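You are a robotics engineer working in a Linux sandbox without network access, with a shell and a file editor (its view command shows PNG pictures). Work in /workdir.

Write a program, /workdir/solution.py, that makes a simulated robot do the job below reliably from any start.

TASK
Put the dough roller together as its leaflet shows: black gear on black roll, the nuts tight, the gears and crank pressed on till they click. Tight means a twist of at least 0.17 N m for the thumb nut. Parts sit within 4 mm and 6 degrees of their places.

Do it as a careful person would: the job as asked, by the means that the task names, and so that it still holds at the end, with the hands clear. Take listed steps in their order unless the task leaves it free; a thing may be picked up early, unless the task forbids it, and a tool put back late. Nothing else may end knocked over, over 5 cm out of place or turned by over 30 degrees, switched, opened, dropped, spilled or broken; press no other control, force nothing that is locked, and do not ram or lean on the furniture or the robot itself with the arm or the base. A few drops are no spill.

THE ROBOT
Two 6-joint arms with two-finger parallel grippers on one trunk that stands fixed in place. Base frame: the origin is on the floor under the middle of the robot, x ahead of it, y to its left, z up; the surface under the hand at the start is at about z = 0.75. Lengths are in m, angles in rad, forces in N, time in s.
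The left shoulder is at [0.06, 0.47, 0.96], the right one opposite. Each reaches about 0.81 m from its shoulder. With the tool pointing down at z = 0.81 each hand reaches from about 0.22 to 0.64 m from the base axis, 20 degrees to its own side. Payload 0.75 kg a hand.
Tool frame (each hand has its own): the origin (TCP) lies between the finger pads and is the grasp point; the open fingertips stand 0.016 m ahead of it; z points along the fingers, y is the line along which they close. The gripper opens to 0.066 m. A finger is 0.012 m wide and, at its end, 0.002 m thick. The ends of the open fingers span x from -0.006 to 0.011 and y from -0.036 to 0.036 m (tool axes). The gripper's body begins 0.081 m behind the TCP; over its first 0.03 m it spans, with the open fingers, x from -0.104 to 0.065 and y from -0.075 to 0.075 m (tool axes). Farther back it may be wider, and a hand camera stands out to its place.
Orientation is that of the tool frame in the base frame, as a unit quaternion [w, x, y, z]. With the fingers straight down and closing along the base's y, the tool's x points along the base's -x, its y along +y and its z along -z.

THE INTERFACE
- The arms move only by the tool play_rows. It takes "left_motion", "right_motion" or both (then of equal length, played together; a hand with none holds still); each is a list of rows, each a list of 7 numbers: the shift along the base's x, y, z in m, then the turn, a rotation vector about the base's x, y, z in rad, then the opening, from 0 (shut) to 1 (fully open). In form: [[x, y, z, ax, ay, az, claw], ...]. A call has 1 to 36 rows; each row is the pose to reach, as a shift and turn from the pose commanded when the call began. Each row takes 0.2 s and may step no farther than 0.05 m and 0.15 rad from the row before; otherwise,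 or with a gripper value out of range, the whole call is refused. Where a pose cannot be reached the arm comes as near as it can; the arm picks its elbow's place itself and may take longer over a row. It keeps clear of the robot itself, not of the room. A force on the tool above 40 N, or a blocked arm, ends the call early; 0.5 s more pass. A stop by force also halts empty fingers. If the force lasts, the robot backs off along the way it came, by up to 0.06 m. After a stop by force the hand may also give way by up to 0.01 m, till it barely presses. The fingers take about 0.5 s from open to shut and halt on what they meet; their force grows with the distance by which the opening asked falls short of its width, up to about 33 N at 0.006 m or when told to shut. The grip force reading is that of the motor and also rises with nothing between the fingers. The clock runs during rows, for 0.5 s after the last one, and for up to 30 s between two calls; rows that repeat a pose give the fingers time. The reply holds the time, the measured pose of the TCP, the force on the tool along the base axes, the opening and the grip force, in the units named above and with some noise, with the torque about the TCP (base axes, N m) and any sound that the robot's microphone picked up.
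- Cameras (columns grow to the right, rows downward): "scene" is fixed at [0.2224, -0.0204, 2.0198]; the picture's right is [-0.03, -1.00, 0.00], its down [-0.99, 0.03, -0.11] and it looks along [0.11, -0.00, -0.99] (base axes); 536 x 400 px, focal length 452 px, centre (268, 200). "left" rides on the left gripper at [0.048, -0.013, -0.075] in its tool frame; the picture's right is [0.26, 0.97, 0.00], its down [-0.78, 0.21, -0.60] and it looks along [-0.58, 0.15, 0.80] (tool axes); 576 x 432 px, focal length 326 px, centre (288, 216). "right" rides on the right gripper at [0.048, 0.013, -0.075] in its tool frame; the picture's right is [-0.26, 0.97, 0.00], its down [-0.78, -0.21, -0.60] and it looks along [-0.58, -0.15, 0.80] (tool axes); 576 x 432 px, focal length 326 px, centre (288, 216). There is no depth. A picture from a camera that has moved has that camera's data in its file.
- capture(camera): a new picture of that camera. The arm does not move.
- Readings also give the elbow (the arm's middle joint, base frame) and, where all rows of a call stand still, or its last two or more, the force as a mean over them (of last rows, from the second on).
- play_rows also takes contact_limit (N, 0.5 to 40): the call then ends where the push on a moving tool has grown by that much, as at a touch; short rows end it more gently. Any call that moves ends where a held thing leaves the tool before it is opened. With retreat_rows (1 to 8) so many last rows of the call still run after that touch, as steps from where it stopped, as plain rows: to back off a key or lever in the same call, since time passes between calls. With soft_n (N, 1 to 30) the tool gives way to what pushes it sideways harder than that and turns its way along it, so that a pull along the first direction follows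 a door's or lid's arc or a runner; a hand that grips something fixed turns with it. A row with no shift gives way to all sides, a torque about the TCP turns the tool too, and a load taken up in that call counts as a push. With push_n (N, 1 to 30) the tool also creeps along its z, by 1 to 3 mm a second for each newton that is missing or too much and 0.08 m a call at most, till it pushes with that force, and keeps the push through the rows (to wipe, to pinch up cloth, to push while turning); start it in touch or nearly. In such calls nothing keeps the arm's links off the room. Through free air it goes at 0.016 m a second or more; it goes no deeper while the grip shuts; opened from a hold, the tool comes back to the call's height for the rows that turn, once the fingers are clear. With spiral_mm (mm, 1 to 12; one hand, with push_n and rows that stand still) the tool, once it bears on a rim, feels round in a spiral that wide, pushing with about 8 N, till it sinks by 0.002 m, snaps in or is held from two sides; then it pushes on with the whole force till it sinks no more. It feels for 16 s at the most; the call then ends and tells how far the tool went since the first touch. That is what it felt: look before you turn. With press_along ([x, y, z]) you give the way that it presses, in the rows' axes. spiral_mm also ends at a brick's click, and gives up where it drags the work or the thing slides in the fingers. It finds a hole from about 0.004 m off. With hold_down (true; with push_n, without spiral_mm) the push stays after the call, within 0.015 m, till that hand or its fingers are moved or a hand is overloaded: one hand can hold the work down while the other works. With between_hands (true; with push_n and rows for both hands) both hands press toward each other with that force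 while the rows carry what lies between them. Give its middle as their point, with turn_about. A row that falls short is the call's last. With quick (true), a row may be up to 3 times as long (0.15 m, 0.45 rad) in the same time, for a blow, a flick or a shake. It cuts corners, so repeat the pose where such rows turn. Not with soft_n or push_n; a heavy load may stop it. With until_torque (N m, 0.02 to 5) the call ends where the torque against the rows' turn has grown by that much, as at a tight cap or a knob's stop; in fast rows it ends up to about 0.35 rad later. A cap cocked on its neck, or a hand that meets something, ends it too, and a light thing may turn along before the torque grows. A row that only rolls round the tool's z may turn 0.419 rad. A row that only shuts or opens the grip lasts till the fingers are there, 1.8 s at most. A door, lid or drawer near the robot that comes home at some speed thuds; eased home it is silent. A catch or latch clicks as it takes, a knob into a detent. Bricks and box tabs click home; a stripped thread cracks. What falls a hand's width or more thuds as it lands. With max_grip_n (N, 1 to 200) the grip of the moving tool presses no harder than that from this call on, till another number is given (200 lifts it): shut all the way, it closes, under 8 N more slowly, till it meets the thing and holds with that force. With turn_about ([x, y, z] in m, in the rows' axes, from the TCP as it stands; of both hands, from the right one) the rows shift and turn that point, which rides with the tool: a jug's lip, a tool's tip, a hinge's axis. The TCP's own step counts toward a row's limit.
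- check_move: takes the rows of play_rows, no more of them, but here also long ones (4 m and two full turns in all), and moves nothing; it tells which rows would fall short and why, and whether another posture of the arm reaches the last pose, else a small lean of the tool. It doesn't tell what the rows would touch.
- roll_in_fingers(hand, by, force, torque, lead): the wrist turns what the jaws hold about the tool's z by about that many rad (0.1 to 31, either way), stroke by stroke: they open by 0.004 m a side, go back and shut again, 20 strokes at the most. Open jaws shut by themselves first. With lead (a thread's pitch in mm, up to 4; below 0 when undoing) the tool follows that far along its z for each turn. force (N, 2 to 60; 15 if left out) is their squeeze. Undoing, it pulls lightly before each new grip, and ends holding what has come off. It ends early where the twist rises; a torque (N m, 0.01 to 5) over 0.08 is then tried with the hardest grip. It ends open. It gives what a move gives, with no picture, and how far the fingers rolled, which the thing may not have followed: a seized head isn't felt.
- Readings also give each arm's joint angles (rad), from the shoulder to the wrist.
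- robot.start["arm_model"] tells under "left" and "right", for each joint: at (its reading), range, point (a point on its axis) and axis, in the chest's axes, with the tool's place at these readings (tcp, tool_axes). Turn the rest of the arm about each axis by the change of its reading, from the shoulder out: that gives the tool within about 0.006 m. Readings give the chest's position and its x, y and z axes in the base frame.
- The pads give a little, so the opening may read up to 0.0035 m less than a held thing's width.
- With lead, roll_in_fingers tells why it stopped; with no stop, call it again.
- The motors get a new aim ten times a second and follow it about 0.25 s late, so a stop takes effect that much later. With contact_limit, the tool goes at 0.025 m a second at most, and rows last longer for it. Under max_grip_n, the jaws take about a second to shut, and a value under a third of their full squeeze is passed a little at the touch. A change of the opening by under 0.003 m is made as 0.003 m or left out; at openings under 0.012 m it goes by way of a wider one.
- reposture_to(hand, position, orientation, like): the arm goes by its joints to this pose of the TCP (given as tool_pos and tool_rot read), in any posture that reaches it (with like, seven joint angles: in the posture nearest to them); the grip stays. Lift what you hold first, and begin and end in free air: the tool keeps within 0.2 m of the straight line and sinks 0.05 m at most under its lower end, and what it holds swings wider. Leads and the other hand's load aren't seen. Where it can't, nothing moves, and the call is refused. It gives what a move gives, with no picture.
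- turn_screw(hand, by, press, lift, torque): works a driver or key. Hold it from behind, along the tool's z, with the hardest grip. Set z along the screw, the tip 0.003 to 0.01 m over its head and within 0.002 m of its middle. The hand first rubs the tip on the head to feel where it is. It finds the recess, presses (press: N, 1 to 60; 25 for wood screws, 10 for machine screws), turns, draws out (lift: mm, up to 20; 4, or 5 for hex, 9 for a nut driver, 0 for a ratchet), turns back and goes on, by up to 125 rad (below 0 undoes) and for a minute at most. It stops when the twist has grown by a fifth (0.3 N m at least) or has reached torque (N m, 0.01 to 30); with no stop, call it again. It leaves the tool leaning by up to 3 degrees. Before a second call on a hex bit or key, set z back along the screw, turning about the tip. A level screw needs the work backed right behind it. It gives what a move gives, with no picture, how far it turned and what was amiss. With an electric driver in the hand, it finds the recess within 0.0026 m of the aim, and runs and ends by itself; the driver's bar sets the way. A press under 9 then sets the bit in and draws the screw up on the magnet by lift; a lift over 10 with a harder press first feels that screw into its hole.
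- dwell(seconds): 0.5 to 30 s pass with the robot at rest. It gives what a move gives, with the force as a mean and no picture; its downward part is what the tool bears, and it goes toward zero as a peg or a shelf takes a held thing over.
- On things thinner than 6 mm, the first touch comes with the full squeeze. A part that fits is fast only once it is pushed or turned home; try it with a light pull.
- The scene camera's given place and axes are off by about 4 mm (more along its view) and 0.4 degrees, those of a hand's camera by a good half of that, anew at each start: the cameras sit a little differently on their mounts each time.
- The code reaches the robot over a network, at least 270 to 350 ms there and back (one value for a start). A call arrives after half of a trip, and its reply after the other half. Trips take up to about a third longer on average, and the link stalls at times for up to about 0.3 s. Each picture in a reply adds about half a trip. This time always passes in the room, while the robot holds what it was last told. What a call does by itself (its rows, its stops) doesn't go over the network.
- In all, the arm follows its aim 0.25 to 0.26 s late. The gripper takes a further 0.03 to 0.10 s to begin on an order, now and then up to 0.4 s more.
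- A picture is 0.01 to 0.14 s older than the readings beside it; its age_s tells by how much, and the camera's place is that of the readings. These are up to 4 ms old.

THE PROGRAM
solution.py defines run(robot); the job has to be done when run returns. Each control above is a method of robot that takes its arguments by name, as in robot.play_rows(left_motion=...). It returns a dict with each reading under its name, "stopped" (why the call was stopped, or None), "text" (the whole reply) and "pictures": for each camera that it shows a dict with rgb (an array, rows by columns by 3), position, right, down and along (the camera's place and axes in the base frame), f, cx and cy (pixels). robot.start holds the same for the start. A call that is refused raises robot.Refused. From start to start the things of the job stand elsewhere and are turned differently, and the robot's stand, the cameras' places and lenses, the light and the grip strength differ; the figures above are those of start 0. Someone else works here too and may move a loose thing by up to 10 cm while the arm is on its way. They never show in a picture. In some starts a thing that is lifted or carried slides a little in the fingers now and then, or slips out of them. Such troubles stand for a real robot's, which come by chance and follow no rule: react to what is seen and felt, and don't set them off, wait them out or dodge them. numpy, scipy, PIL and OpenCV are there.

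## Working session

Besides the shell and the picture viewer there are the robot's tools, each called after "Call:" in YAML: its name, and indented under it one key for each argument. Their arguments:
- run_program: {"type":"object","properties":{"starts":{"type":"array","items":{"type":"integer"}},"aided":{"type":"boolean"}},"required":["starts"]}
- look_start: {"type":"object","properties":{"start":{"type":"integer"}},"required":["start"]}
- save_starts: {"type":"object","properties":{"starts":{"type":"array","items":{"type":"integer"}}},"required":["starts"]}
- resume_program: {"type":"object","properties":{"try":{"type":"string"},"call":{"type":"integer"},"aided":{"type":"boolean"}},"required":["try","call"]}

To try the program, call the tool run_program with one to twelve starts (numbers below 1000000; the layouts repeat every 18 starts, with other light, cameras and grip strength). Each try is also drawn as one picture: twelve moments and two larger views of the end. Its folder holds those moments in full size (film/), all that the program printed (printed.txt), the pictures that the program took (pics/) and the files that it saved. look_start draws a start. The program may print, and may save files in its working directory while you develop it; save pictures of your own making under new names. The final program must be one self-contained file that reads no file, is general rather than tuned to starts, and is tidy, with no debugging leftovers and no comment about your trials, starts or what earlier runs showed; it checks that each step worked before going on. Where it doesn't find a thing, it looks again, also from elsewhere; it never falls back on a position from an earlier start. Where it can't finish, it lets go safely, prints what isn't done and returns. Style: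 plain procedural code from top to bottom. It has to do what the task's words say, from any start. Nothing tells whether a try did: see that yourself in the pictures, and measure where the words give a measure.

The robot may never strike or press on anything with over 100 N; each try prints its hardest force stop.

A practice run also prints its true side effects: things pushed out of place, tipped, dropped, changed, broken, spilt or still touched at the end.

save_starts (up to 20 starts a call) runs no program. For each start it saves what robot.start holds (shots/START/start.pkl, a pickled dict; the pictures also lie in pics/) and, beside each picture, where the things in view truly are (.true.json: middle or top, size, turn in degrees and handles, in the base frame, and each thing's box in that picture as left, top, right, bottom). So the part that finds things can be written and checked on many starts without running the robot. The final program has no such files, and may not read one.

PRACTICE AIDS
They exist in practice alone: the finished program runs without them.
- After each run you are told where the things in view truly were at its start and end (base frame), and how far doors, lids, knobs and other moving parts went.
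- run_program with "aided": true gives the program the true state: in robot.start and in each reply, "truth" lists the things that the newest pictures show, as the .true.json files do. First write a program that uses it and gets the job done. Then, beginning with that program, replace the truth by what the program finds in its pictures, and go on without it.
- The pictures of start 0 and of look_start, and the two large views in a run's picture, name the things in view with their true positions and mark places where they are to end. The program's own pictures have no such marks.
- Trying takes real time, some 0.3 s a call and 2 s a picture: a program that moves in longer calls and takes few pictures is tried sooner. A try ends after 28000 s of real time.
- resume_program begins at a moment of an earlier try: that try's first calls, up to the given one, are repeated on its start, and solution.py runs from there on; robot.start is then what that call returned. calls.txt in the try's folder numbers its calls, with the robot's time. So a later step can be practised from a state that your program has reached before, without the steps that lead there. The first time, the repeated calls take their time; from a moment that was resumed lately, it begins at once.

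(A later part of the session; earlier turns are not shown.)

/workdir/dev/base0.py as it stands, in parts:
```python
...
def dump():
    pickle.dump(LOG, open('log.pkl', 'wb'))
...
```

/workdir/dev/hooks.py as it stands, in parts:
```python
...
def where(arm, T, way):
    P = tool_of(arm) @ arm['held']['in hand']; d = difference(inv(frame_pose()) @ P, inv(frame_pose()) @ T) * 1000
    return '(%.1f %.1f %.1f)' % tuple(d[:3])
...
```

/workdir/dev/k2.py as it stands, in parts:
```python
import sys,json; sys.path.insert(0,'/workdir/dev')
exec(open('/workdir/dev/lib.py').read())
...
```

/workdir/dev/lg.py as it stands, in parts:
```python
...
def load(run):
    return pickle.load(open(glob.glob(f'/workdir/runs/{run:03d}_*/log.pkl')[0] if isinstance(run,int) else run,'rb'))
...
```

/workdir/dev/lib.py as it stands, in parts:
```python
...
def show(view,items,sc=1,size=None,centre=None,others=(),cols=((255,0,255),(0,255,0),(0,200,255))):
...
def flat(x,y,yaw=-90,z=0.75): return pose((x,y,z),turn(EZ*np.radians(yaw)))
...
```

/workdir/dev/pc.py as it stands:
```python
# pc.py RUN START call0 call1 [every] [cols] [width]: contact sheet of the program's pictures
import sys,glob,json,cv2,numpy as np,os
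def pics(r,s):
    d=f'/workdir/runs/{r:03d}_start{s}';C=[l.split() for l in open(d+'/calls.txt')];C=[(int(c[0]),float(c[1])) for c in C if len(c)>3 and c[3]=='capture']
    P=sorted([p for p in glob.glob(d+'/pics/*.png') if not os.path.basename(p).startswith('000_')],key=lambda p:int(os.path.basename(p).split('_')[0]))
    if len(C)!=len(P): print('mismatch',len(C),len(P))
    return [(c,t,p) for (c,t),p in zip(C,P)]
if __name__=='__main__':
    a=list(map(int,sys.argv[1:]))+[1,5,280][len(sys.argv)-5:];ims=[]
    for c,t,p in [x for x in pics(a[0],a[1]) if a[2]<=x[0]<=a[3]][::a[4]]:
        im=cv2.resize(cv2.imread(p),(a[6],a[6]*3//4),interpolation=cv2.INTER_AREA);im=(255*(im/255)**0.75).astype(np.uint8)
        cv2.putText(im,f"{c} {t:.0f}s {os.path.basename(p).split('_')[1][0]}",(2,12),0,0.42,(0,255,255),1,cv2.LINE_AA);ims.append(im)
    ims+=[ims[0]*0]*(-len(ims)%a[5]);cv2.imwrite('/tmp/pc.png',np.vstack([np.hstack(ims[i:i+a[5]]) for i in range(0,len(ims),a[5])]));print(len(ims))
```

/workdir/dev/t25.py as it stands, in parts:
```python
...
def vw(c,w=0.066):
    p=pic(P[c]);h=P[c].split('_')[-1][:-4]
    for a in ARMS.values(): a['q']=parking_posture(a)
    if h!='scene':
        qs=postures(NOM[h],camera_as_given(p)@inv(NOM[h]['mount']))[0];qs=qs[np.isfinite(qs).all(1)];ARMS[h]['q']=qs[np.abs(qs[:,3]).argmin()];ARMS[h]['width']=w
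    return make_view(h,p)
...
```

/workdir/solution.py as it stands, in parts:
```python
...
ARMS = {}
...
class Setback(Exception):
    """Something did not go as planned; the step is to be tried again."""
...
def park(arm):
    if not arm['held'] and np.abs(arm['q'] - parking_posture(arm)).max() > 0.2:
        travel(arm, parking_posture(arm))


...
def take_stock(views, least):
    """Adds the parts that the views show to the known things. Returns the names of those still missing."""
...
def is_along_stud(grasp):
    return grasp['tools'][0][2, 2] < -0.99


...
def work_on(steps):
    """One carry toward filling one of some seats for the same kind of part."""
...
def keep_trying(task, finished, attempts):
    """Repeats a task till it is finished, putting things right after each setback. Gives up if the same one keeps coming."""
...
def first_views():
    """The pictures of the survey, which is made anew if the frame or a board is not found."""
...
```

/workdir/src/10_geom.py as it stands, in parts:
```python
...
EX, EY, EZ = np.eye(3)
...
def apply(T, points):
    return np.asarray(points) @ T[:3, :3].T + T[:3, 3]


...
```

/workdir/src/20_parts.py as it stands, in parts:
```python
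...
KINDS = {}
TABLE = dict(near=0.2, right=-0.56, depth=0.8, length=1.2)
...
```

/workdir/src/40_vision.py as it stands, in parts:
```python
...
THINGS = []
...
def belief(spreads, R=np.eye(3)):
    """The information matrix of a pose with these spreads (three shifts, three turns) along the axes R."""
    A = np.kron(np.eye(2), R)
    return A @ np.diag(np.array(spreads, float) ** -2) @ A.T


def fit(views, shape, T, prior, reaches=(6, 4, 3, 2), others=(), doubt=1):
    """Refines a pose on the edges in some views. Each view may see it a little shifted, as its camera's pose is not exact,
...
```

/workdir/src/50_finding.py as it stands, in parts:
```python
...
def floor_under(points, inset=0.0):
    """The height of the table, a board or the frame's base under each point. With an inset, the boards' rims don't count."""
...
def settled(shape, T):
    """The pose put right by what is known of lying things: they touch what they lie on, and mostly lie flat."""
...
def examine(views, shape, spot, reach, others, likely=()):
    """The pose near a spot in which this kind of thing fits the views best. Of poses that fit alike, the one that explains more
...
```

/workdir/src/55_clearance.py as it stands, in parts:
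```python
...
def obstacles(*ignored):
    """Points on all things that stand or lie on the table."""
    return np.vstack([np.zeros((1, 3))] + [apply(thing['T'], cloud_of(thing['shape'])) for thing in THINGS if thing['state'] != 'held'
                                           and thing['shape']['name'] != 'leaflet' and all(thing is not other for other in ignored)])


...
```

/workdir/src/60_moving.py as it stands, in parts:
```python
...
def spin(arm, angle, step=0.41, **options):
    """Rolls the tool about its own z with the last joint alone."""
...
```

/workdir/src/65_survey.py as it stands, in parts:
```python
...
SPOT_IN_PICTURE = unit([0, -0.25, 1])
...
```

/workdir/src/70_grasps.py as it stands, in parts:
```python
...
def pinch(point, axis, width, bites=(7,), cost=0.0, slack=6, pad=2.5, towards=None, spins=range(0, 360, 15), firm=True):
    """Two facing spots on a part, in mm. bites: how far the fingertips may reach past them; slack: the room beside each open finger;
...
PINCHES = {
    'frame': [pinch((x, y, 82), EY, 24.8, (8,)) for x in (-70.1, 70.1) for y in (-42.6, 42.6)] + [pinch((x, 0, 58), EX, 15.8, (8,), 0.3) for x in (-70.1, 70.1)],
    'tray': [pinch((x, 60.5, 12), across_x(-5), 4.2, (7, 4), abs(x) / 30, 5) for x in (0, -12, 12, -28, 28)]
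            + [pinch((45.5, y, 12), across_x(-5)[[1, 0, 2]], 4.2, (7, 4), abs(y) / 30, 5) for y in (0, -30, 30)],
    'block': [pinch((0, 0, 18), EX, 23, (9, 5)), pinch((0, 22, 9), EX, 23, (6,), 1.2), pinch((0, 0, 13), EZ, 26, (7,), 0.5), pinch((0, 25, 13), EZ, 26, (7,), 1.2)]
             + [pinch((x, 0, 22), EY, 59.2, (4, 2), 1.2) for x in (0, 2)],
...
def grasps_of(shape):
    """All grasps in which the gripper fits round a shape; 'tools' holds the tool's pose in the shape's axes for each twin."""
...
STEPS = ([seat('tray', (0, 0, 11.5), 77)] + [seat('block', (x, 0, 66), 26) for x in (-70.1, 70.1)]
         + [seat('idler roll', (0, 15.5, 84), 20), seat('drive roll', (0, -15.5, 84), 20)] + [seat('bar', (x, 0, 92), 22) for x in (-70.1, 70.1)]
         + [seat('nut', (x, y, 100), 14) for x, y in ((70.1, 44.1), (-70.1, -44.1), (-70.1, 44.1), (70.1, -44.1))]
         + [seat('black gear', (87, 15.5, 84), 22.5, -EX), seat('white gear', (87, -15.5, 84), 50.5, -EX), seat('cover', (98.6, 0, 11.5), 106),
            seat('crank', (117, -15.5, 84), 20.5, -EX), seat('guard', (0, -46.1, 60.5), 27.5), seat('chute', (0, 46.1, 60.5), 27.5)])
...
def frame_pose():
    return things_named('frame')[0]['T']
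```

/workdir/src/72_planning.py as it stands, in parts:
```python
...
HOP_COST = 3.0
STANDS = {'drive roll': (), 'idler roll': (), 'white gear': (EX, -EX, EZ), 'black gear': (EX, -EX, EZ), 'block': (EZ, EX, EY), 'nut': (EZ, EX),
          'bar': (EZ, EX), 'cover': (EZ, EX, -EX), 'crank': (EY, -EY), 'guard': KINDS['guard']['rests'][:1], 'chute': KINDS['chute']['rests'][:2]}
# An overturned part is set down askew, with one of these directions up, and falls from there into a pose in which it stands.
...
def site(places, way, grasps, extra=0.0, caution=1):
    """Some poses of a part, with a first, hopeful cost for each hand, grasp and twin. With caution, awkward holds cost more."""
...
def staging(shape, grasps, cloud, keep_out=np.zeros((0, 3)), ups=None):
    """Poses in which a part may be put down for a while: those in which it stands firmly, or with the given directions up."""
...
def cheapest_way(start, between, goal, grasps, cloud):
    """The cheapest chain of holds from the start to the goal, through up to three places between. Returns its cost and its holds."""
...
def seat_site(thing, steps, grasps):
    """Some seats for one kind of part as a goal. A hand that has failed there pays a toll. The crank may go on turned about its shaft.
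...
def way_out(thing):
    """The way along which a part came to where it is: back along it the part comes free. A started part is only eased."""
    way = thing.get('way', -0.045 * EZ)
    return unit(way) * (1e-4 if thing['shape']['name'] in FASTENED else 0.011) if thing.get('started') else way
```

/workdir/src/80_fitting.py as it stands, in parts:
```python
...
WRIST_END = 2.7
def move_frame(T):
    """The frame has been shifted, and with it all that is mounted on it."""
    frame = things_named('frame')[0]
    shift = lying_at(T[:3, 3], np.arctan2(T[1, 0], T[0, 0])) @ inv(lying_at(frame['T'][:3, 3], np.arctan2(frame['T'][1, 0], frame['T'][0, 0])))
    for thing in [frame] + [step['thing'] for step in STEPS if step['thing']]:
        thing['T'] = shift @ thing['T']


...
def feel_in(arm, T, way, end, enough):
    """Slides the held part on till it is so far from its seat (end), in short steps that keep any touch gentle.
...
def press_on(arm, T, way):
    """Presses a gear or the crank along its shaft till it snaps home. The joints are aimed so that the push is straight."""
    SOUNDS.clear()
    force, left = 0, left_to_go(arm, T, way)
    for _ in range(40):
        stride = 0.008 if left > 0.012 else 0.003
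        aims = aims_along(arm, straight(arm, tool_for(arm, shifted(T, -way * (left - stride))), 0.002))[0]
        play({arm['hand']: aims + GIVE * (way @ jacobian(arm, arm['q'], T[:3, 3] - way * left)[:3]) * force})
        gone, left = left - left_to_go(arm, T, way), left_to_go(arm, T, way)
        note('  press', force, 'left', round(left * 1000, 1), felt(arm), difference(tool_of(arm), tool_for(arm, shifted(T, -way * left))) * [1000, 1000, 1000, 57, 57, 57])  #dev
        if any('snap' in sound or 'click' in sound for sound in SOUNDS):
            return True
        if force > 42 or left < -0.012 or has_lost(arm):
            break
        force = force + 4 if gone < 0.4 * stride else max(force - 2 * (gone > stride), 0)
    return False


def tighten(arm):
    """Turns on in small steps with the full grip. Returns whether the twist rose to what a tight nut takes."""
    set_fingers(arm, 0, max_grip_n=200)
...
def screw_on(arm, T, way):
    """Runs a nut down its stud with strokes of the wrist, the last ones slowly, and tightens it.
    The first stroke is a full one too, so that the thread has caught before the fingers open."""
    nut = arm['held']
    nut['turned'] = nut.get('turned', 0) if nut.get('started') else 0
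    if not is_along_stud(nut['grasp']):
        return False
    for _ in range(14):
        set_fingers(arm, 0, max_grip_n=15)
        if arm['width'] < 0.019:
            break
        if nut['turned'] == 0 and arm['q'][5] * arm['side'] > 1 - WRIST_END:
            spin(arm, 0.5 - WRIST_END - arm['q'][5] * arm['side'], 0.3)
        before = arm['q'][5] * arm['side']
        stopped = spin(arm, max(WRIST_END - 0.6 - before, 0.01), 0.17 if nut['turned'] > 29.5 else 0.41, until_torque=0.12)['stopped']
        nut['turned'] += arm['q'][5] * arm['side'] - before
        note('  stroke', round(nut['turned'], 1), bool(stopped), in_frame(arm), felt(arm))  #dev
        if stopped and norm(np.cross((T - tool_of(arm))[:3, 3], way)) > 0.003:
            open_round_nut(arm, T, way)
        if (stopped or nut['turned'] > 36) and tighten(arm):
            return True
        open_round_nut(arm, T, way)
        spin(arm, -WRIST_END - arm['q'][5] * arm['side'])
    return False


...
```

```bash
cd /workdir && python3 dev/pc.py 46 2062 890 990 1 7 230
```

```text
28
```

View /tmp/pc.png

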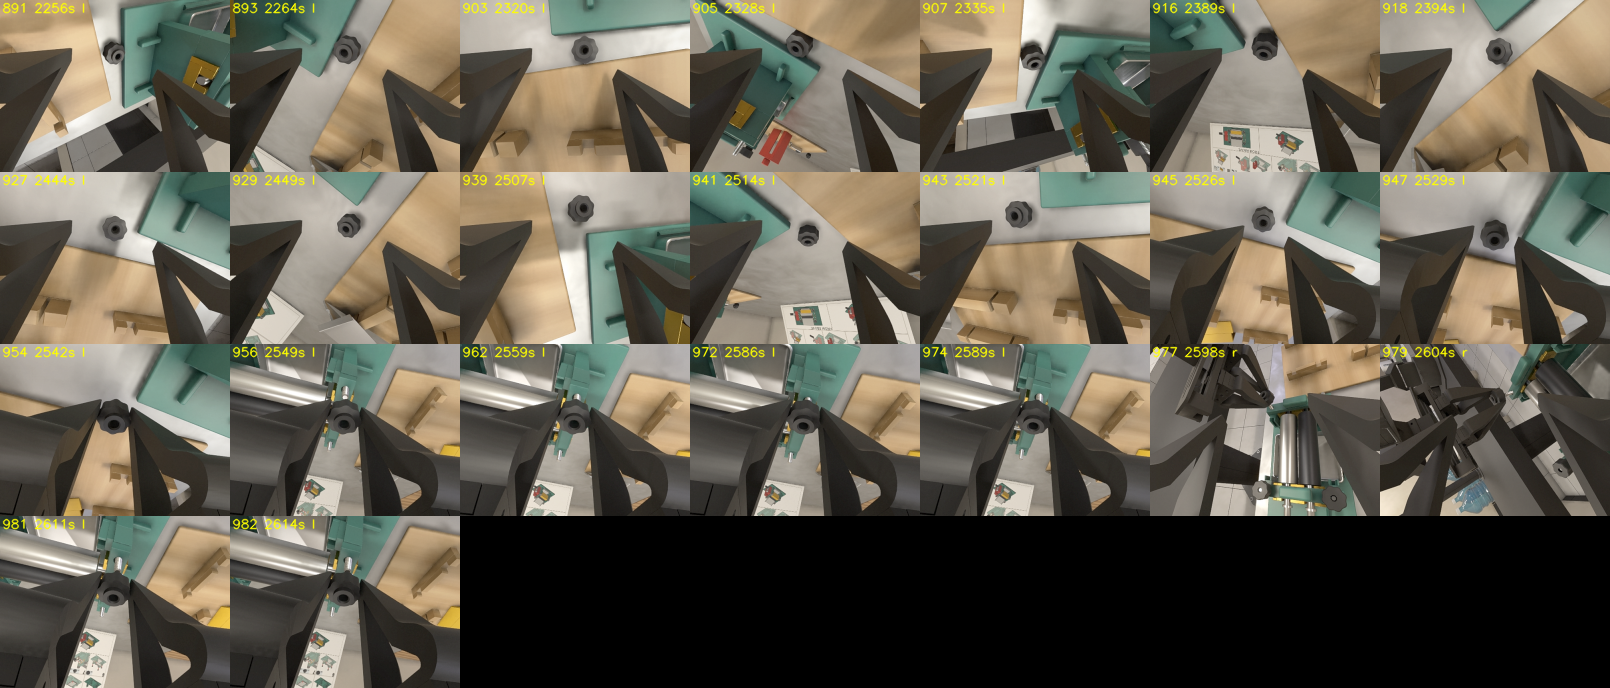

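```bash
cd /workdir && cat src/70_grasps.py; sed -n '/^def put_aside/,/^def /p' src/*.py; cat > /tmp/c.py <<'E'
sh=KINDS['nut'];ims=[]
V=[vw(c) for c in (939,941,943)]
import json
best=max([fit(V,KINDS['frame'],flat(TABLE['near']+dx,dy,-90),belief([0.02,0.02,0.0003,0.001,0.001,0.05]),(40,26,18,12,8,5,3,2),(),2) for dx in (0.08,0.1,0.12,0.14,0.16) for dy in (-0.02,0,0.02)],key=lambda f:f['edges']@f['counts']/(f['counts'].sum()+20))
print(best['T'][:3,3],best['edges']);move_frame(best['T'])
for cs in ((891,893),(903,905),(903,905,907),(916,918),(927,929),(939,941),(939,941,943)):
    V=[vw(c) for c in cs]
    v=V[0];ray=v['T'][:3,:3]@SPOT_IN_PICTURE;spot=v['T'][:3,3]+ray*(0.759-v['T'][2,3])/ray[2]
    f=examine(V,sh,spot,0.008+0.3*sh['radius']+0.01,THINGS)
    print(cs,round(f['quality'],2),apply(f['T'],sh['middle'])*1000,f['T'][2,:3],f['edges'],f['counts'])
    ims+=[show(v,[(sh,T)],3,(80,80)) for v,T in zip(f['views'],f['seen'])]
    if f['T'][2,2]<-0.9: keepT=settled(sh,f['T'])
ims+=[ims[0]*0]*(-len(ims)%6)
cv2.imwrite('/tmp/v.png',np.vstack([np.hstack(ims[k:k+6]) for k in range(0,len(ims),6)])[...,::-1])
pickle.dump((frame_pose(),keepT),open('/tmp/nut.pkl','wb'))
E
time python3 dev/t25.py 46 2062 /tmp/c.py
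```

```text
# ---------------------------------------------------------------- how the parts are held and where they go

def pinch(point, axis, width, bites=(7,), cost=0.0, slack=6, pad=2.5, towards=None, spins=range(0, 360, 15), firm=True):
    """Two facing spots on a part, in mm. bites: how far the fingertips may reach past them; slack: the room beside each open finger;
    spins: by how many degrees about the axis the fingers may point away from the direction towards; firm: fit for mounting."""
    axis = unit(axis)
    z = np.cross(EX if abs(axis[0]) < 0.9 else EY, axis) if towards is None else towards
    return dict(point=np.array(point) * MM, axis=axis, width=width * MM, bites=np.array(bites) * MM, cost=cost, pad=pad * MM, firm=firm,
                opening=np.clip(width + 2 * slack, 13, 66) * MM, turns=np.c_[np.cross(axis, z), axis, z] @ turns(1, np.radians(spins)))


def across_x(degrees):
    return np.array([0, np.cos(np.radians(degrees)), np.sin(np.radians(degrees))])


ROLL_PINCHES = [pinch((x, 0, 0), EY, 30, (7, 4), abs(x) / 12, 4) for x in (3, -12, 18)]
GEAR_PINCHES = ([pinch((min(21 + spin / 30, 23), 0, 0), EY, 20.7, (4.8, 3), 0, 4, 2.5, -EX, (spin,)) for spin in range(0, 90, 15)]
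                + [pinch((6, 0, 0), EY, 34, (6,), 1.5, 4), pinch((12.1, 0, 0), EX, 24.2, (7,), 2)])
PINCHES = {
    'frame': [pinch((x, y, 82), EY, 24.8, (8,)) for x in (-70.1, 70.1) for y in (-42.6, 42.6)] + [pinch((x, 0, 58), EX, 15.8, (8,), 0.3) for x in (-70.1, 70.1)],
    'tray': [pinch((x, 60.5, 12), across_x(-5), 4.2, (7, 4), abs(x) / 30, 5) for x in (0, -12, 12, -28, 28)]
            + [pinch((45.5, y, 12), across_x(-5)[[1, 0, 2]], 4.2, (7, 4), abs(y) / 30, 5) for y in (0, -30, 30)],
    'block': [pinch((0, 0, 18), EX, 23, (9, 5)), pinch((0, 22, 9), EX, 23, (6,), 1.2), pinch((0, 0, 13), EZ, 26, (7,), 0.5), pinch((0, 25, 13), EZ, 26, (7,), 1.2)]
             + [pinch((x, 0, 22), EY, 59.2, (4, 2), 1.2) for x in (0, 2)],
    'drive roll': ROLL_PINCHES,
    'idler roll': ROLL_PINCHES,
    'bar': [pinch((0, 0, 15), EX, 12, (4.8, 2.5)), pinch((0, 0, 16), EY, 40, (5, 3), 0.5), pinch((3, 0, 18), EY, 40, (5, 3), 0.7),
            pinch((0, 0, 10), EZ, 20, (5,), 0.8), pinch((0, 32, 4), EX, 16, (3,), 1.5)],
    'nut': [pinch((0, 0, 11), EY, 24, (7, 4), 0, 5, 0), pinch((0, 0, 8.5), EZ, 17, (6,), 0.8)],
    'white gear': GEAR_PINCHES,
    'black gear': GEAR_PINCHES,
    'cover': [pinch((1, 0, 108), EY, 11.4, (8, 4), 0.6), pinch((1, 0, 108), EX, 20, (8, 4))]
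             + [pinch((-7, y, z), EY, 2.5, (6,), 1.5) for y in (-37.75, 37.75) for z in (4, 50)] + [pinch((0, y, 60), EX, 31.4, (8,), 1.5) for y in (-36, 36)]
             + [pinch((14, y, 55), EY, width, (6,), 1.2, 3) for y, width in ((-31.15, 15.7), (15.4, 47.2))],
    'crank': [pinch((15.5, 0, 0), across_x(a), 19.8, (6, 4), 0, 5) for a in range(0, 180, 15)]
             + [pinch((x, 0, -52), across_x(a), 19.2, (6,), 1.5, 5) for a in range(0, 180, 45) for x in (22, 42)] + [pinch((7.25, 0, -26), EX, 4.5, (4,), 1.5)],
    'guard': [pinch((x, 12, 54), EY, 27.9, (9,), abs(x) / 40) for x in (0, -30, 30)] + [pinch((x, 0, 36), EY, 3.8, (8,), 1) for x in (-42, 42)]
             + [pinch((x, 15, 54), EZ, 4, (5, 2), 0.5 + abs(x) / 60, 4) for x in (0, -44, 44)]
             + [pinch((x, y, z), across_x(a), width, (0, -1.2), cost + abs(x) / 30 + abs(spin) / 6, 4, 2.5, across_x(a - 90), [spin], spin == 0)
                for x in (0, -20, 20) for spin in (-15, 0, 15) for y, z, a, width, cost in ((7.35, 27.65, 78, 58, 1.5), (11.5, 27.4, 70, 60.8, 1))]
             + [pinch((x, 11.5, 27.4), across_x(70), 60.8, (bite,), 3.5 + abs(x) / 30, 4, 2.5, across_x(-20), (spin, -spin), False)
                for x in (0, -20, 20, -35, 35) for spin, bite in ((28, -2.5), (39, -3.5), (50, -5))]
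             + [pinch((x, 18.3, 54), EZ, 4, (0,), 3, 4, 3.2, EY, (38, -38), False) for x in (49.3, -49.3)],
    'chute': [pinch((x, y, 54.2 + 0.522 * (y + 25.2)), EX, 2.5, (4.5, 2.5), abs(y) / 40) for x in (-51.45, 51.45) for y in (-15, 3, 21)]
             + [pinch((x, 0, 12), EY, 3.6, (7,), 1 + abs(x) / 60) for x in (0, -45, 45)]
             + [pinch((0, y, 44.2 + 0.522 * (y + 25.2)), across_x(117.6), 2.7, (7,), 0.5) for y in (-17, 23)]}


def twins_of(shape):
    """The turns that leave a shape looking the same."""
    if shape['round_about'] is not None:
        return poses(np.zeros(3), turns(int(shape['round_about'].argmax()), np.radians(np.arange(0, 360, 15))))
    return poses(np.zeros(3), turns(2, np.radians([0, 180] if shape['twofold'] else [0])))


def grasps_of(shape):
    """All grasps in which the gripper fits round a shape; 'tools' holds the tool's pose in the shape's axes for each twin."""
    if 'grasps' not in shape:
        shape['grasps'], points, known = [], np.vstack([shape['edge'], shape['skin'][::2]]), set()
        for spot in PINCHES[shape['name']]:
            for R in np.vstack([spot['turns'], spot['turns'] * (-1, -1, 1)]):
                for rank, bite in enumerate(spot['bites']):
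                    tools = twins_of(shape) @ pose(spot['point'] - R @ (spot['pad'], 0, TIP - bite), R)
                    keys = {tuple(np.round(tool.ravel() * 2000 + 0.123)) for tool in tools}
                    if not keys & known:
                        known |= keys
                        held = apply(inv(tools[0]), points)
                        if hand_gap(held, spot['width']).min() > -0.0007 and hand_gap(np.vstack([held, held[::3] + 0.015 * EZ]), spot['opening']).min() > 0.0012:
                            shape['grasps'].append(dict(spot, tools=tools, cost=spot['cost'] + 0.3 * rank))
    return shape['grasps']


def seat(name, place, entry, way=-EZ):
    """A part's place in the frame's axes, the way it goes in and how far before its place it first meets something (mm)."""
    return dict(name=name, T=pose(np.array(place) * MM), entry=entry * MM, way=way, thing=None, done=False, checks=0)


STEPS = ([seat('tray', (0, 0, 11.5), 77)] + [seat('block', (x, 0, 66), 26) for x in (-70.1, 70.1)]
         + [seat('idler roll', (0, 15.5, 84), 20), seat('drive roll', (0, -15.5, 84), 20)] + [seat('bar', (x, 0, 92), 22) for x in (-70.1, 70.1)]
         + [seat('nut', (x, y, 100), 14) for x, y in ((70.1, 44.1), (-70.1, -44.1), (-70.1, 44.1), (70.1, -44.1))]
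         + [seat('black gear', (87, 15.5, 84), 22.5, -EX), seat('white gear', (87, -15.5, 84), 50.5, -EX), seat('cover', (98.6, 0, 11.5), 106),
            seat('crank', (117, -15.5, 84), 20.5, -EX), seat('guard', (0, -46.1, 60.5), 27.5), seat('chute', (0, 46.1, 60.5), 27.5)])
PRESSED = ('black gear', 'white gear', 'crank')
FASTENED = PRESSED + ('nut',)


def frame_pose():
    return things_named('frame')[0]['T']
def put_aside(thing, keep_out, ups=None):
    """Moves a loose part to a free spot away from some points."""
    inspect(thing)
    grasps, cloud = grasps_of(thing['shape']), obstacles(thing)
    start, goal = site(thing['T'], way_out(thing), grasps), staging(thing['shape'], grasps, cloud, keep_out, ups)
    holds = cheapest_way(start, None, goal, grasps, cloud)[1]
    if not holds:
        return push_free(thing)
    pick(thing, holds[0])
    set_down(holds[0]['arm'], holds[1])


def drag(holds, place):
[ 0.53 -0.02  0.75] {'near': np.float64(0.3000000000000001), 'right': np.float64(-0.6839999999999999), 'depth': 0.8, 'length': 1.2}
[ 0.41 -0.    0.75] [0.66 0.76 0.87]
(891, 893) 0.55 [433.76 133.35 758.74] [ 0.    0.01 -1.  ] [0.61 0.65] [232 174]
(903, 905) 0.54 [447.45 137.44 756.72] [ 0.02  0.01 -1.  ] [0.69 0.58] [164 157]
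(903, 905, 907) 0.53 [447.25 137.64 757.26] [ 0.02  0.01 -1.  ] [0.69 0.64 0.59] [167 162 158]
(916, 918) 0.6 [486.86 139.8  758.48] [ 0.01 -0.01 -1.  ] [0.73 0.59] [183 184]
(927, 929) 0.61 [503.86 127.19 756.61] [ 0.01 -0.   -1.  ] [0.66 0.65] [167 189]
(939, 941) 0.63 [503.13 127.93 759.63] [ 0.03 -0.01 -1.  ] [0.72 0.63] [229 150]
(939, 941, 943) 0.63 [502.71 127.8  759.67] [ 0.01 -0.01 -1.  ] [0.71 0.63 0.63] [234 239 155]
real	0m13.150s
user	0m21.848s
sys	0m0.188s
```

View /tmp/v.png

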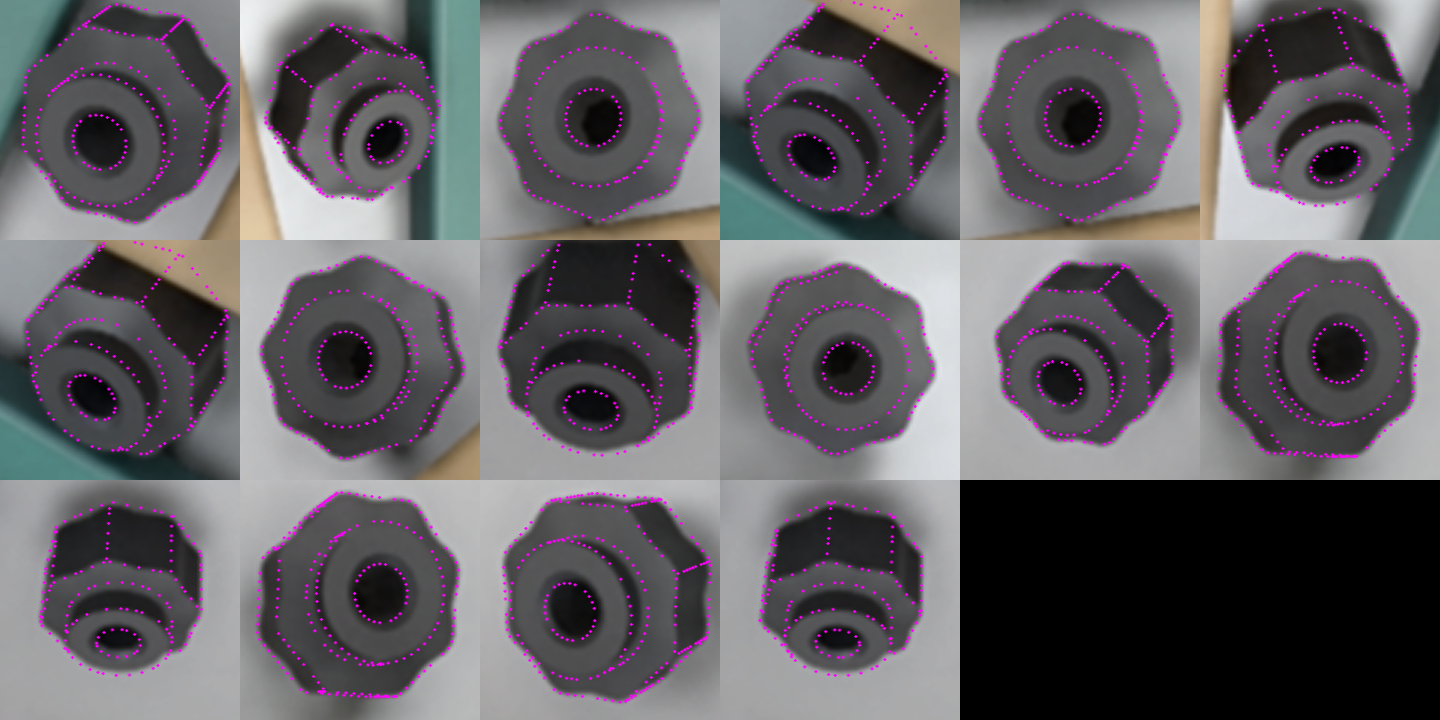

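```bash
cd /workdir && cat > /tmp/c.py <<'E'
F,T=pickle.load(open('/tmp/nut.pkl','rb'));move_frame(F);sh=KINDS['nut']
for s in STEPS:
    if s['name'] in ('tray','block','drive roll','idler roll','bar'):
        THINGS.append(dict(shape=KINDS[s['name']],T=frame_pose()@s['T'],state='fixed'))
nut=dict(shape=sh,T=T,state='loose');THINGS.append(nut)
steps=[s for s in STEPS if s['name']=='nut'][1:3]
def tryit(tag):
    for xy in ((0.434,0.133),(0.503,0.128),(0.45,-0.3),(0.55,0.0),(0.36,-0.15)):
        nut['T']=T.copy();nut['T'][:2,3]=xy;nut['T'][2,3]=floor_under(nut['T'][None,:3,3])[0]+0.017
        t=time.time()
        grasps, cloud = grasps_of(sh), obstacles(nut)
        start, goal = site(nut['T'], way_out(nut), grasps), seat_site(nut, steps, grasps)
        cost, holds = cheapest_way(start, staging(sh, grasps, cloud), goal, grasps, cloud)
        print(tag,xy,round(float(cost),1),round(time.time()-t,1),holds and [(h['arm']['hand'][0],round(h['T'][2,2],1),int(np.degrees(np.arccos(-h['tool'][2,2]*0.9999))),int(h['grasp']['width']*1000),h['grasp']['point'][2]*1000) for h in holds].__str__().replace('np.float64',''))
tryit('now')
STANDS['nut']=(EZ,EX,-EZ);tryit('stand')
STANDS['nut']=(EZ,EX);del sh['grasps'];PINCHES['nut'].append(pinch((0,0,8.5),EY,24,(5,),0.8,5,2,EZ,(30,45,60,-30,-45,-60)));tryit('pinch')
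STANDS['nut']=(EZ,EX,-EZ);tryit('both')
E
time python3 dev/t25.py 46 2062 /tmp/c.py
```

```text
[ 0.53 -0.02  0.75] {'near': np.float64(0.3000000000000001), 'right': np.float64(-0.6839999999999999), 'depth': 0.8, 'length': 1.2}
now (0.434, 0.133) inf 2.8 None
now (0.503, 0.128) inf 2.6 None
now (0.45, -0.3) 6.8 2.2 [('r', (-1.0), 45, 24, (11.0)), ('r', (0.0), 45, 24, (11.0)), ('r', (-0.0), 45, 24, (11.0)), ('r', (1.0), 45, 24, (11.0))]
now (0.55, 0.0) inf 2.7 None
now (0.36, -0.15) 7.1 2.1 [('r', (-1.0), 45, 24, (11.0)), ('r', (0.0), 45, 24, (11.0)), ('r', (-0.0), 45, 24, (11.0)), ('r', (1.0), 45, 24, (11.0))]
stand (0.434, 0.133) 10.2 4.4 [('l', (-1.0), 15, 24, (11.0)), ('l', (-1.0), 15, 24, (11.0)), ('l', (-1.0), 45, 24, (11.0)), ('l', (0.0), 45, 24, (11.0)), ('l', (-0.0), 45, 24, (11.0)), ('l', (1.0), 45, 24, (11.0))]
stand (0.503, 0.128) 10.1 3.9 [('l', (-1.0), 0, 24, (11.0)), ('l', (-1.0), 0, 24, (11.0)), ('l', (-1.0), 45, 24, (11.0)), ('l', (0.0), 45, 24, (11.0)), ('l', (-0.0), 45, 24, (11.0)), ('l', (1.0), 45, 24, (11.0))]
stand (0.45, -0.3) 6.8 1.9 [('r', (-1.0), 45, 24, (11.0)), ('r', (0.0), 45, 24, (11.0)), ('r', (-0.0), 45, 24, (11.0)), ('r', (1.0), 45, 24, (11.0))]
stand (0.55, 0.0) 14.8 4.3 [('r', (-1.0), 30, 24, (11.0)), ('r', (-1.0), 30, 24, (11.0)), ('r', (-1.0), 45, 24, (11.0)), ('r', (0.0), 45, 24, (11.0)), ('r', (-0.0), 45, 24, (11.0)), ('r', (1.0), 45, 24, (11.0))]
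stand (0.36, -0.15) 7.1 2.2 [('r', (-1.0), 45, 24, (11.0)), ('r', (0.0), 45, 24, (11.0)), ('r', (-0.0), 45, 24, (11.0)), ('r', (1.0), 45, 24, (11.0))]
pinch (0.434, 0.133) inf 4.1 None
pinch (0.503, 0.128) inf 3.8 None
pinch (0.45, -0.3) 6.8 2.2 [('r', (-1.0), 45, 24, (11.0)), ('r', (0.0), 45, 24, (11.0)), ('r', (-0.0), 45, 24, (11.0)), ('r', (1.0), 45, 24, (11.0))]
pinch (0.55, 0.0) inf 4.6 None
pinch (0.36, -0.15) 7.1 2.0 [('r', (-1.0), 45, 24, (11.0)), ('r', (0.0), 45, 24, (11.0)), ('r', (-0.0), 45, 24, (11.0)), ('r', (1.0), 45, 24, (11.0))]
both (0.434, 0.133) 10.2 5.3 [('l', (-1.0), 15, 24, (11.0)), ('l', (-1.0), 15, 24, (11.0)), ('l', (-1.0), 45, 24, (11.0)), ('l', (0.0), 45, 24, (11.0)), ('l', (-0.0), 45, 24, (11.0)), ('l', (1.0), 45, 24, (11.0))]
both (0.503, 0.128) 10.1 5.1 [('l', (-1.0), 0, 24, (11.0)), ('l', (-1.0), 0, 24, (11.0)), ('l', (-1.0), 45, 24, (11.0)), ('l', (0.0), 45, 24, (11.0)), ('l', (-0.0), 45, 24, (11.0)), ('l', (1.0), 45, 24, (11.0))]
both (0.45, -0.3) 6.8 2.2 [('r', (-1.0), 45, 24, (11.0)), ('r', (0.0), 45, 24, (11.0)), ('r', (-0.0), 45, 24, (11.0)), ('r', (1.0), 45, 24, (11.0))]
both (0.55, 0.0) 11.7 6.8 [('r', (-1.0), 30, 24, (8.5)), ('r', (-1.0), 30, 24, (8.5)), ('r', (-1.0), 45, 24, (11.0)), ('r', (0.0), 45, 24, (11.0)), ('r', (-0.0), 45, 24, (11.0)), ('r', (1.0), 45, 24, (11.0))]
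both (0.36, -0.15) 7.1 2.4 [('r', (-1.0), 45, 24, (11.0)), ('r', (0.0), 45, 24, (11.0)), ('r', (-0.0), 45, 24, (11.0)), ('r', (1.0), 45, 24, (11.0))]
real	1m8.846s
user	1m13.902s
sys	0m0.368s
```

```bash
cd /workdir && python3 - <<'E'
import sys
sys.path.insert(0,'/workdir/dev');from ed import *
sub('72',"'block': (EZ, EX, EY), 'nut': (EZ, EX),\n          'bar'","'block': (EZ, EX, EY), 'nut': (EZ, EX, -EZ),\n          'bar'")
sub('80',"""    The first stroke is a full one too, so that""","""    The first stroke is a long one too, so that""")
sub('80',"""        return False
    for _ in range(14):
""","""        return False
    if nut.get('started') and nut['turned'] == 0:
        feel_in(arm, T, way, 0.003, 0.01)
    for _ in range(14):
""")
sub('80',"""arm['q'][5] * arm['side'] > 1 - WRIST_END:
            spin(arm, 0.5 - WRIST_END - arm['q'][5] * arm['side'], 0.3)""","""arm['q'][5] * arm['side'] > -0.4:
            spin(arm, -1.6 - arm['q'][5] * arm['side'], 0.3)""")
E
sed -n '/^def screw_on/,/^def drive_home/p' src/80_fitting.py; cat dev/full.py; cat build.sh
```

```text
def screw_on(arm, T, way):
    """Runs a nut down its stud with strokes of the wrist, the last ones slowly, and tightens it.
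    The first stroke is a long one too, so that the thread has caught before the fingers open."""
    nut = arm['held']
    nut['turned'] = nut.get('turned', 0) if nut.get('started') else 0
    if not is_along_stud(nut['grasp']):
        return False
    if nut.get('started') and nut['turned'] == 0:
        feel_in(arm, T, way, 0.003, 0.01)
    for _ in range(14):
        set_fingers(arm, 0, max_grip_n=15)
        if arm['width'] < 0.019:
            break
        if nut['turned'] == 0 and arm['q'][5] * arm['side'] > -0.4:
            spin(arm, -1.6 - arm['q'][5] * arm['side'], 0.3)
        before = arm['q'][5] * arm['side']
        stopped = spin(arm, max(WRIST_END - 0.6 - before, 0.01), 0.17 if nut['turned'] > 29.5 else 0.41, until_torque=0.12)['stopped']
        nut['turned'] += arm['q'][5] * arm['side'] - before
        note('  stroke', round(nut['turned'], 1), bool(stopped), in_frame(arm), felt(arm))  #dev
        if stopped and norm(np.cross((T - tool_of(arm))[:3, 3], way)) > 0.003:
            open_round_nut(arm, T, way)
        if (stopped or nut['turned'] > 36) and tighten(arm):
            return True
        open_round_nut(arm, T, way)
        spin(arm, -WRIST_END - arm['q'][5] * arm['side'])
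    return False


def drive_home(arm, T, way, name):
def experiment(robot):
    if 'BLOB' not in globals(): get_ready()
    for name in dict.fromkeys(step['name'] for step in STEPS):
        steps = [step for step in STEPS if step['name'] == name]
        if not keep_trying(lambda: work_on([step for step in steps if not step['done']]), lambda: all(step['done'] for step in steps) or NOW['clock'] > 4700, 14 + 3 * len(steps)):
            note('GIVEN UP', name)
            if name in ('block', 'idler roll', 'drive roll', 'bar') or any(arm['held'] for arm in ARMS.values()): break
    for arm in ARMS.values(): park(arm)
    print('not done', [step['name'] for step in STEPS if not step['done']], round(NOW['clock']))
#!/bin/bash
# ./build.sh [dev script]  -> solution.py
cd /workdir; if [ -n "$1" ]; then cat src/*.py dev/hooks.py "$@" > solution.py; else cat src/*.py | grep -v '#dev$' > solution.py; fi; python3 -m py_compile solution.py && wc -l solution.py
```

```bash
cd /workdir && cat > dev/nut2.py <<'E'
def experiment(robot):
    global seat_site, open_round_nut
    take_stock(first_views(), 0.45)
    steps = sorted([s for s in STEPS if s['name'] == 'nut'], key=lambda s: (frame_pose() @ s['T'])[0, 3])[:2]
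    plain, opening = seat_site, open_round_nut
    def askew(thing, steps, grasps):
        goal = plain(thing, steps, grasps)
        if not thing.get('started'):
            goal['surcharge'] = goal['surcharge'] + np.where([is_along_stud(g) for g in grasps], 20, 0)
        return goal
    def short(arm, T, way):
        opening(arm, T, way)
        if arm['held']['turned'] > 6:
            raise Setback('enough')
    open_round_nut = short
    for step, how in zip(steps, (askew, plain)):
        seat_site = how
        keep_trying(lambda: work_on([step]), lambda: step['thing'] and step['thing'].get('turned', 0) > 6, 5)
        if step['thing']:
            step['thing']['state'] = 'fixed'
    for arm in ARMS.values(): park(arm)
E
./build.sh dev/nut2.py && sed -i "s/arm\['side'\] > -0.4:/arm['side'] > -1.4:/" solution.py && grep -c "> -1.4:" solution.py; python3 dev/lint.py | grep -v "unused local"
```

```text
3187 solution.py
1
unused ['FORCE_SECOND', 'SNAPS', 'TRUTH', 'across_x', 'pic', 'run', 'truths']
```

Call:
run_program:
  starts: [2002,2062,2003,2007]
  aided: true

```text
start 2002: the program ran to its end; ended at 521 s after 204 calls; force stops 0; side effects: none; picture: runs/048_start2002/film.png
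truly, at the start (base frame, m): roller frame middle [0.467, -0.006, 0.807], turned -85.0 degrees; flour catcher middle [0.518, -0.23, 0.767], turned -166.0 degrees; finger guard middle [0.31, -0.059, 0.752], turned 117.0 degrees; feed chute middle [0.607, 0.282, 0.774], turned 127.0 degrees; bearing block middle [0.35, -0.205, 0.77], turned -16.0 degrees; clamp bar middle [0.309, -0.516, 0.768], turned -108.0 degrees; bearing block middle [0.734, -0.387, 0.763], turned 29.0 degrees; clamp bar middle [0.375, -0.4, 0.768], turned -90.0 degrees; drive roll middle [0.303, 0.274, 0.779], turned -180.0 degrees; idler roll middle [0.365, 0.289, 0.779], turned -180.0 degrees; gear cover middle [0.685, -0.594, 0.806], turned -176.0 degrees; thumb nut middle [0.516, -0.458, 0.766], turned -58.0 degrees; thumb nut middle [0.393, -0.609, 0.758], turned 147.0 degrees; thumb nut middle [0.293, -0.257, 0.766], turned -89.0 degrees; thumb nut middle [0.28, -0.645, 0.758], turned -167.0 degrees; white roll gear middle [0.445, -0.46, 0.775], turned 180.0 degrees
truly, at the end (base frame, m): roller frame middle [0.468, -0.006, 0.807], turned -85.0 degrees; flour catcher middle [0.518, -0.23, 0.767], turned -166.0 degrees; finger guard middle [0.31, -0.059, 0.752], turned 117.0 degrees; feed chute middle [0.607, 0.282, 0.774], turned 127.0 degrees; bearing block middle [0.35, -0.205, 0.77], turned -16.0 degrees; clamp bar middle [0.309, -0.516, 0.768], turned -108.0 degrees; bearing block middle [0.734, -0.387, 0.763], turned 29.0 degrees; clamp bar middle [0.375, -0.4, 0.768], turned -90.0 degrees; drive roll middle [0.303, 0.274, 0.779], turned -180.0 degrees; idler roll middle [0.365, 0.289, 0.779], turned -180.0 degrees; gear cover middle [0.685, -0.594, 0.806], turned -176.0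 degrees; thumb nut middle [0.431, -0.08, 0.863], turned -102.0 degrees; thumb nut middle [0.393, -0.609, 0.758], turned 147.0 degrees; thumb nut middle [0.418, 0.06, 0.863], turned 39.0 degrees; thumb nut middle [0.28, -0.645, 0.758], turned -167.0 degrees; white roll gear middle [0.445, -0.46, 0.775], turned -161.0 degrees

start 2062: the program ran to its end; ended at 1400 s after 487 calls; force stops 0; side effects: none; picture: runs/048_start2062/film.png
truly, at the start (base frame, m): roller frame middle [0.522, -0.027, 0.807], turned -92.0 degrees; flour catcher middle [0.365, -0.05, 0.759], turned 162.0 degrees; finger guard middle [0.517, 0.392, 0.756], turned 30.0 degrees; feed chute middle [0.665, 0.236, 0.782], turned 65.0 degrees; bearing block middle [0.328, -0.285, 0.769], turned -25.0 degrees; clamp bar middle [0.425, -0.35, 0.768], turned -90.0 degrees; bearing block middle [0.714, -0.163, 0.763], turned 28.0 degrees; clamp bar middle [0.425, -0.4, 0.768], turned -90.0 degrees; drive roll middle [0.379, 0.259, 0.779], turned -174.0 degrees; idler roll middle [0.439, 0.28, 0.779], turned -174.0 degrees; gear cover middle [0.509, -0.267, 0.814], turned 147.0 degrees; thumb nut middle [0.322, -0.162, 0.758], turned 21.0 degrees; thumb nut middle [0.4, -0.615, 0.758], turned -109.0 degrees; thumb nut middle [0.6, -0.593, 0.758], turned 52.0 degrees; thumb nut middle [0.684, -0.436, 0.762], turned 83.0 degrees; white roll gear middle [0.495, -0.46, 0.775], turned 180.0 degrees
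truly, at the end (base frame, m): roller frame middle [0.535, -0.02, 0.807], turned -90.0 degrees; flour catcher middle [0.365, -0.05, 0.759], turned 162.0 degrees; finger guard middle [0.517, 0.392, 0.756], turned 30.0 degrees; feed chute middle [0.665, 0.236, 0.782], turned 65.0 degrees; bearing block middle [0.328, -0.285, 0.769], turned -25.0 degrees; clamp bar middle [0.425, -0.35, 0.768], turned -90.0 degrees; bearing block middle [0.714, -0.163, 0.763], turned 28.0 degrees; clamp bar middle [0.425, -0.4, 0.768], turned -90.0 degrees; drive roll middle [0.379, 0.259, 0.779], turned -174.0 degrees; idler roll middle [0.439, 0.28, 0.779], turned -174.0 degrees; gear cover middle [0.509, -0.267, 0.814], turned 147.0 degrees; thumb nut middle [0.491, -0.091, 0.864], turned 93.0 degrees; thumb nut middle [0.4, -0.615, 0.758], turned -109.0 degrees; thumb nut middle [0.491, 0.05, 0.864], turned 160.0 degrees; thumb nut middle [0.684, -0.436, 0.762], turned 83.0 degrees; white roll gear middle [0.495, -0.46, 0.775], turned 180.0 degrees
Setback: the nut is not to be found.
Setback: the nut is not to be found.
Setback: stopped: stopped in row 7 (right hand): the held thing left the tool; the commanded pose is now the measured one.
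Setback: no way to take hold of the nut again.
Setback: no way to take hold of the nut again.
Setback: no way to take hold of the nut again.

start 2003: the program ran to its end; ended at 413 s after 166 calls; force stops 0; side effects: none; picture: runs/048_start2003/film.png
truly, at the start (base frame, m): roller frame middle [0.522, -0.029, 0.807], turned -84.0 degrees; flour catcher middle [0.722, -0.234, 0.764], turned -175.0 degrees; finger guard middle [0.602, 0.378, 0.756], turned -3.0 degrees; feed chute middle [0.67, 0.274, 0.769], turned -60.0 degrees; bearing block middle [0.36, 0.015, 0.763], turned -136.0 degrees; clamp bar middle [0.323, -0.565, 0.76], turned -6.0 degrees; bearing block middle [0.566, -0.516, 0.771], turned 176.0 degrees; clamp bar middle [0.452, -0.371, 0.768], turned -91.0 degrees; drive roll middle [0.368, 0.274, 0.779], turned -179.0 degrees; idler roll middle [0.43, 0.289, 0.779], turned -179.0 degrees; gear cover middle [0.491, -0.608, 0.806], turned 89.0 degrees; thumb nut middle [0.432, -0.326, 0.766], turned 14.0 degrees; thumb nut middle [0.356, -0.274, 0.762], turned -123.0 degrees; thumb nut middle [0.565, -0.448, 0.766], turned -154.0 degrees; thumb nut middle [0.417, -0.566, 0.758], turned 39.0 degrees; white roll gear middle [0.521, -0.432, 0.775], turned 179.0 degrees
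truly, at the end (base frame, m): roller frame middle [0.523, -0.029, 0.807], turned -84.0 degrees; flour catcher middle [0.722, -0.234, 0.764], turned -175.0 degrees; finger guard middle [0.602, 0.378, 0.756], turned -3.0 degrees; feed chute middle [0.67, 0.274, 0.769], turned -60.0 degrees; bearing block middle [0.36, 0.015, 0.763], turned -136.0 degrees; clamp bar middle [0.323, -0.565, 0.76], turned -6.0 degrees; bearing block middle [0.566, -0.516, 0.771], turned 176.0 degrees; clamp bar middle [0.453, -0.371, 0.768], turned -91.0 degrees; drive roll middle [0.368, 0.274, 0.779], turned -179.0 degrees; idler roll middle [0.43, 0.289, 0.779], turned -179.0 degrees; gear cover middle [0.491, -0.608, 0.806], turned 89.0 degrees; thumb nut middle [0.432, -0.326, 0.766], turned 14.0 degrees; thumb nut middle [0.472, 0.036, 0.864], turned 60.0 degrees; thumb nut middle [0.486, -0.103, 0.863], turned 123.0 degrees; thumb nut middle [0.417, -0.566, 0.758], turned 39.0 degrees; white roll gear middle [0.521, -0.432, 0.775], turned 179.0 degrees
Setback: no way to take hold of the nut again.
Setback: no way to take hold of the nut again.
Setback: no way to take hold of the nut again.
Setback: no way to take hold of the nut again.

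start 2007: the program ran to its end; ended at 558 s after 226 calls; force stops 0; side effects: none; picture: runs/048_start2007/film.png
truly, at the start (base frame, m): roller frame middle [0.504, -0.018, 0.807], turned -95.0 degrees; flour catcher middle [0.681, -0.084, 0.759], turned 106.0 degrees; finger guard middle [0.671, 0.073, 0.752], turned 37.0 degrees; feed chute middle [0.691, 0.279, 0.769], turned -121.0 degrees; bearing block middle [0.366, -0.484, 0.771], turned -37.0 degrees; clamp bar middle [0.371, -0.324, 0.768], turned -4.0 degrees; bearing block middle [0.36, -0.144, 0.763], turned 147.0 degrees; clamp bar middle [0.425, -0.4, 0.768], turned -90.0 degrees; drive roll middle [0.387, 0.31, 0.779], turned 172.0 degrees; idler roll middle [0.45, 0.316, 0.779], turned 172.0 degrees; gear cover middle [0.571, -0.525, 0.814], turned -163.0 degrees; thumb nut middle [0.475, -0.294, 0.766], turned -80.0 degrees; thumb nut middle [0.757, -0.427, 0.758], turned 11.0 degrees; thumb nut middle [0.419, -0.334, 0.766], turned 20.0 degrees; thumb nut middle [0.674, -0.378, 0.761], turned -29.0 degrees; white roll gear middle [0.495, -0.46, 0.775], turned 180.0 degrees
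truly, at the end (base frame, m): roller frame middle [0.504, -0.018, 0.807], turned -95.0 degrees; flour catcher middle [0.681, -0.084, 0.759], turned 106.0 degrees; finger guard middle [0.671, 0.073, 0.752], turned 37.0 degrees; feed chute middle [0.691, 0.279, 0.769], turned -121.0 degrees; bearing block middle [0.366, -0.484, 0.771], turned -37.0 degrees; clamp bar middle [0.371, -0.324, 0.768], turned -4.0 degrees; bearing block middle [0.36, -0.144, 0.763], turned 147.0 degrees; clamp bar middle [0.425, -0.4, 0.768], turned -90.0 degrees; drive roll middle [0.387, 0.31, 0.779], turned 172.0 degrees; idler roll middle [0.45, 0.316, 0.779], turned 172.0 degrees; gear cover middle [0.571, -0.525, 0.814], turned -163.0 degrees; thumb nut middle [0.453, -0.084, 0.863], turned 174.0 degrees; thumb nut middle [0.757, -0.427, 0.758], turned 11.0 degrees; thumb nut middle [0.466, 0.056, 0.864], turned -51.0 degrees; thumb nut middle [0.674, -0.378, 0.761], turned -29.0 degrees; white roll gear middle [0.495, -0.46, 0.775], turned 180.0 degrees
```

```bash
cd /workdir; for s in 2002 2007 2003 2062; do echo == $s; grep -E "PLAN|stroke|feel|SETBACK|STEP|entry|inspect|grip" runs/048_start$s/printed.txt | cut -c1-210 | head -70; done
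```

```text
== 2002
== 2007
== 2003
== 2062
```

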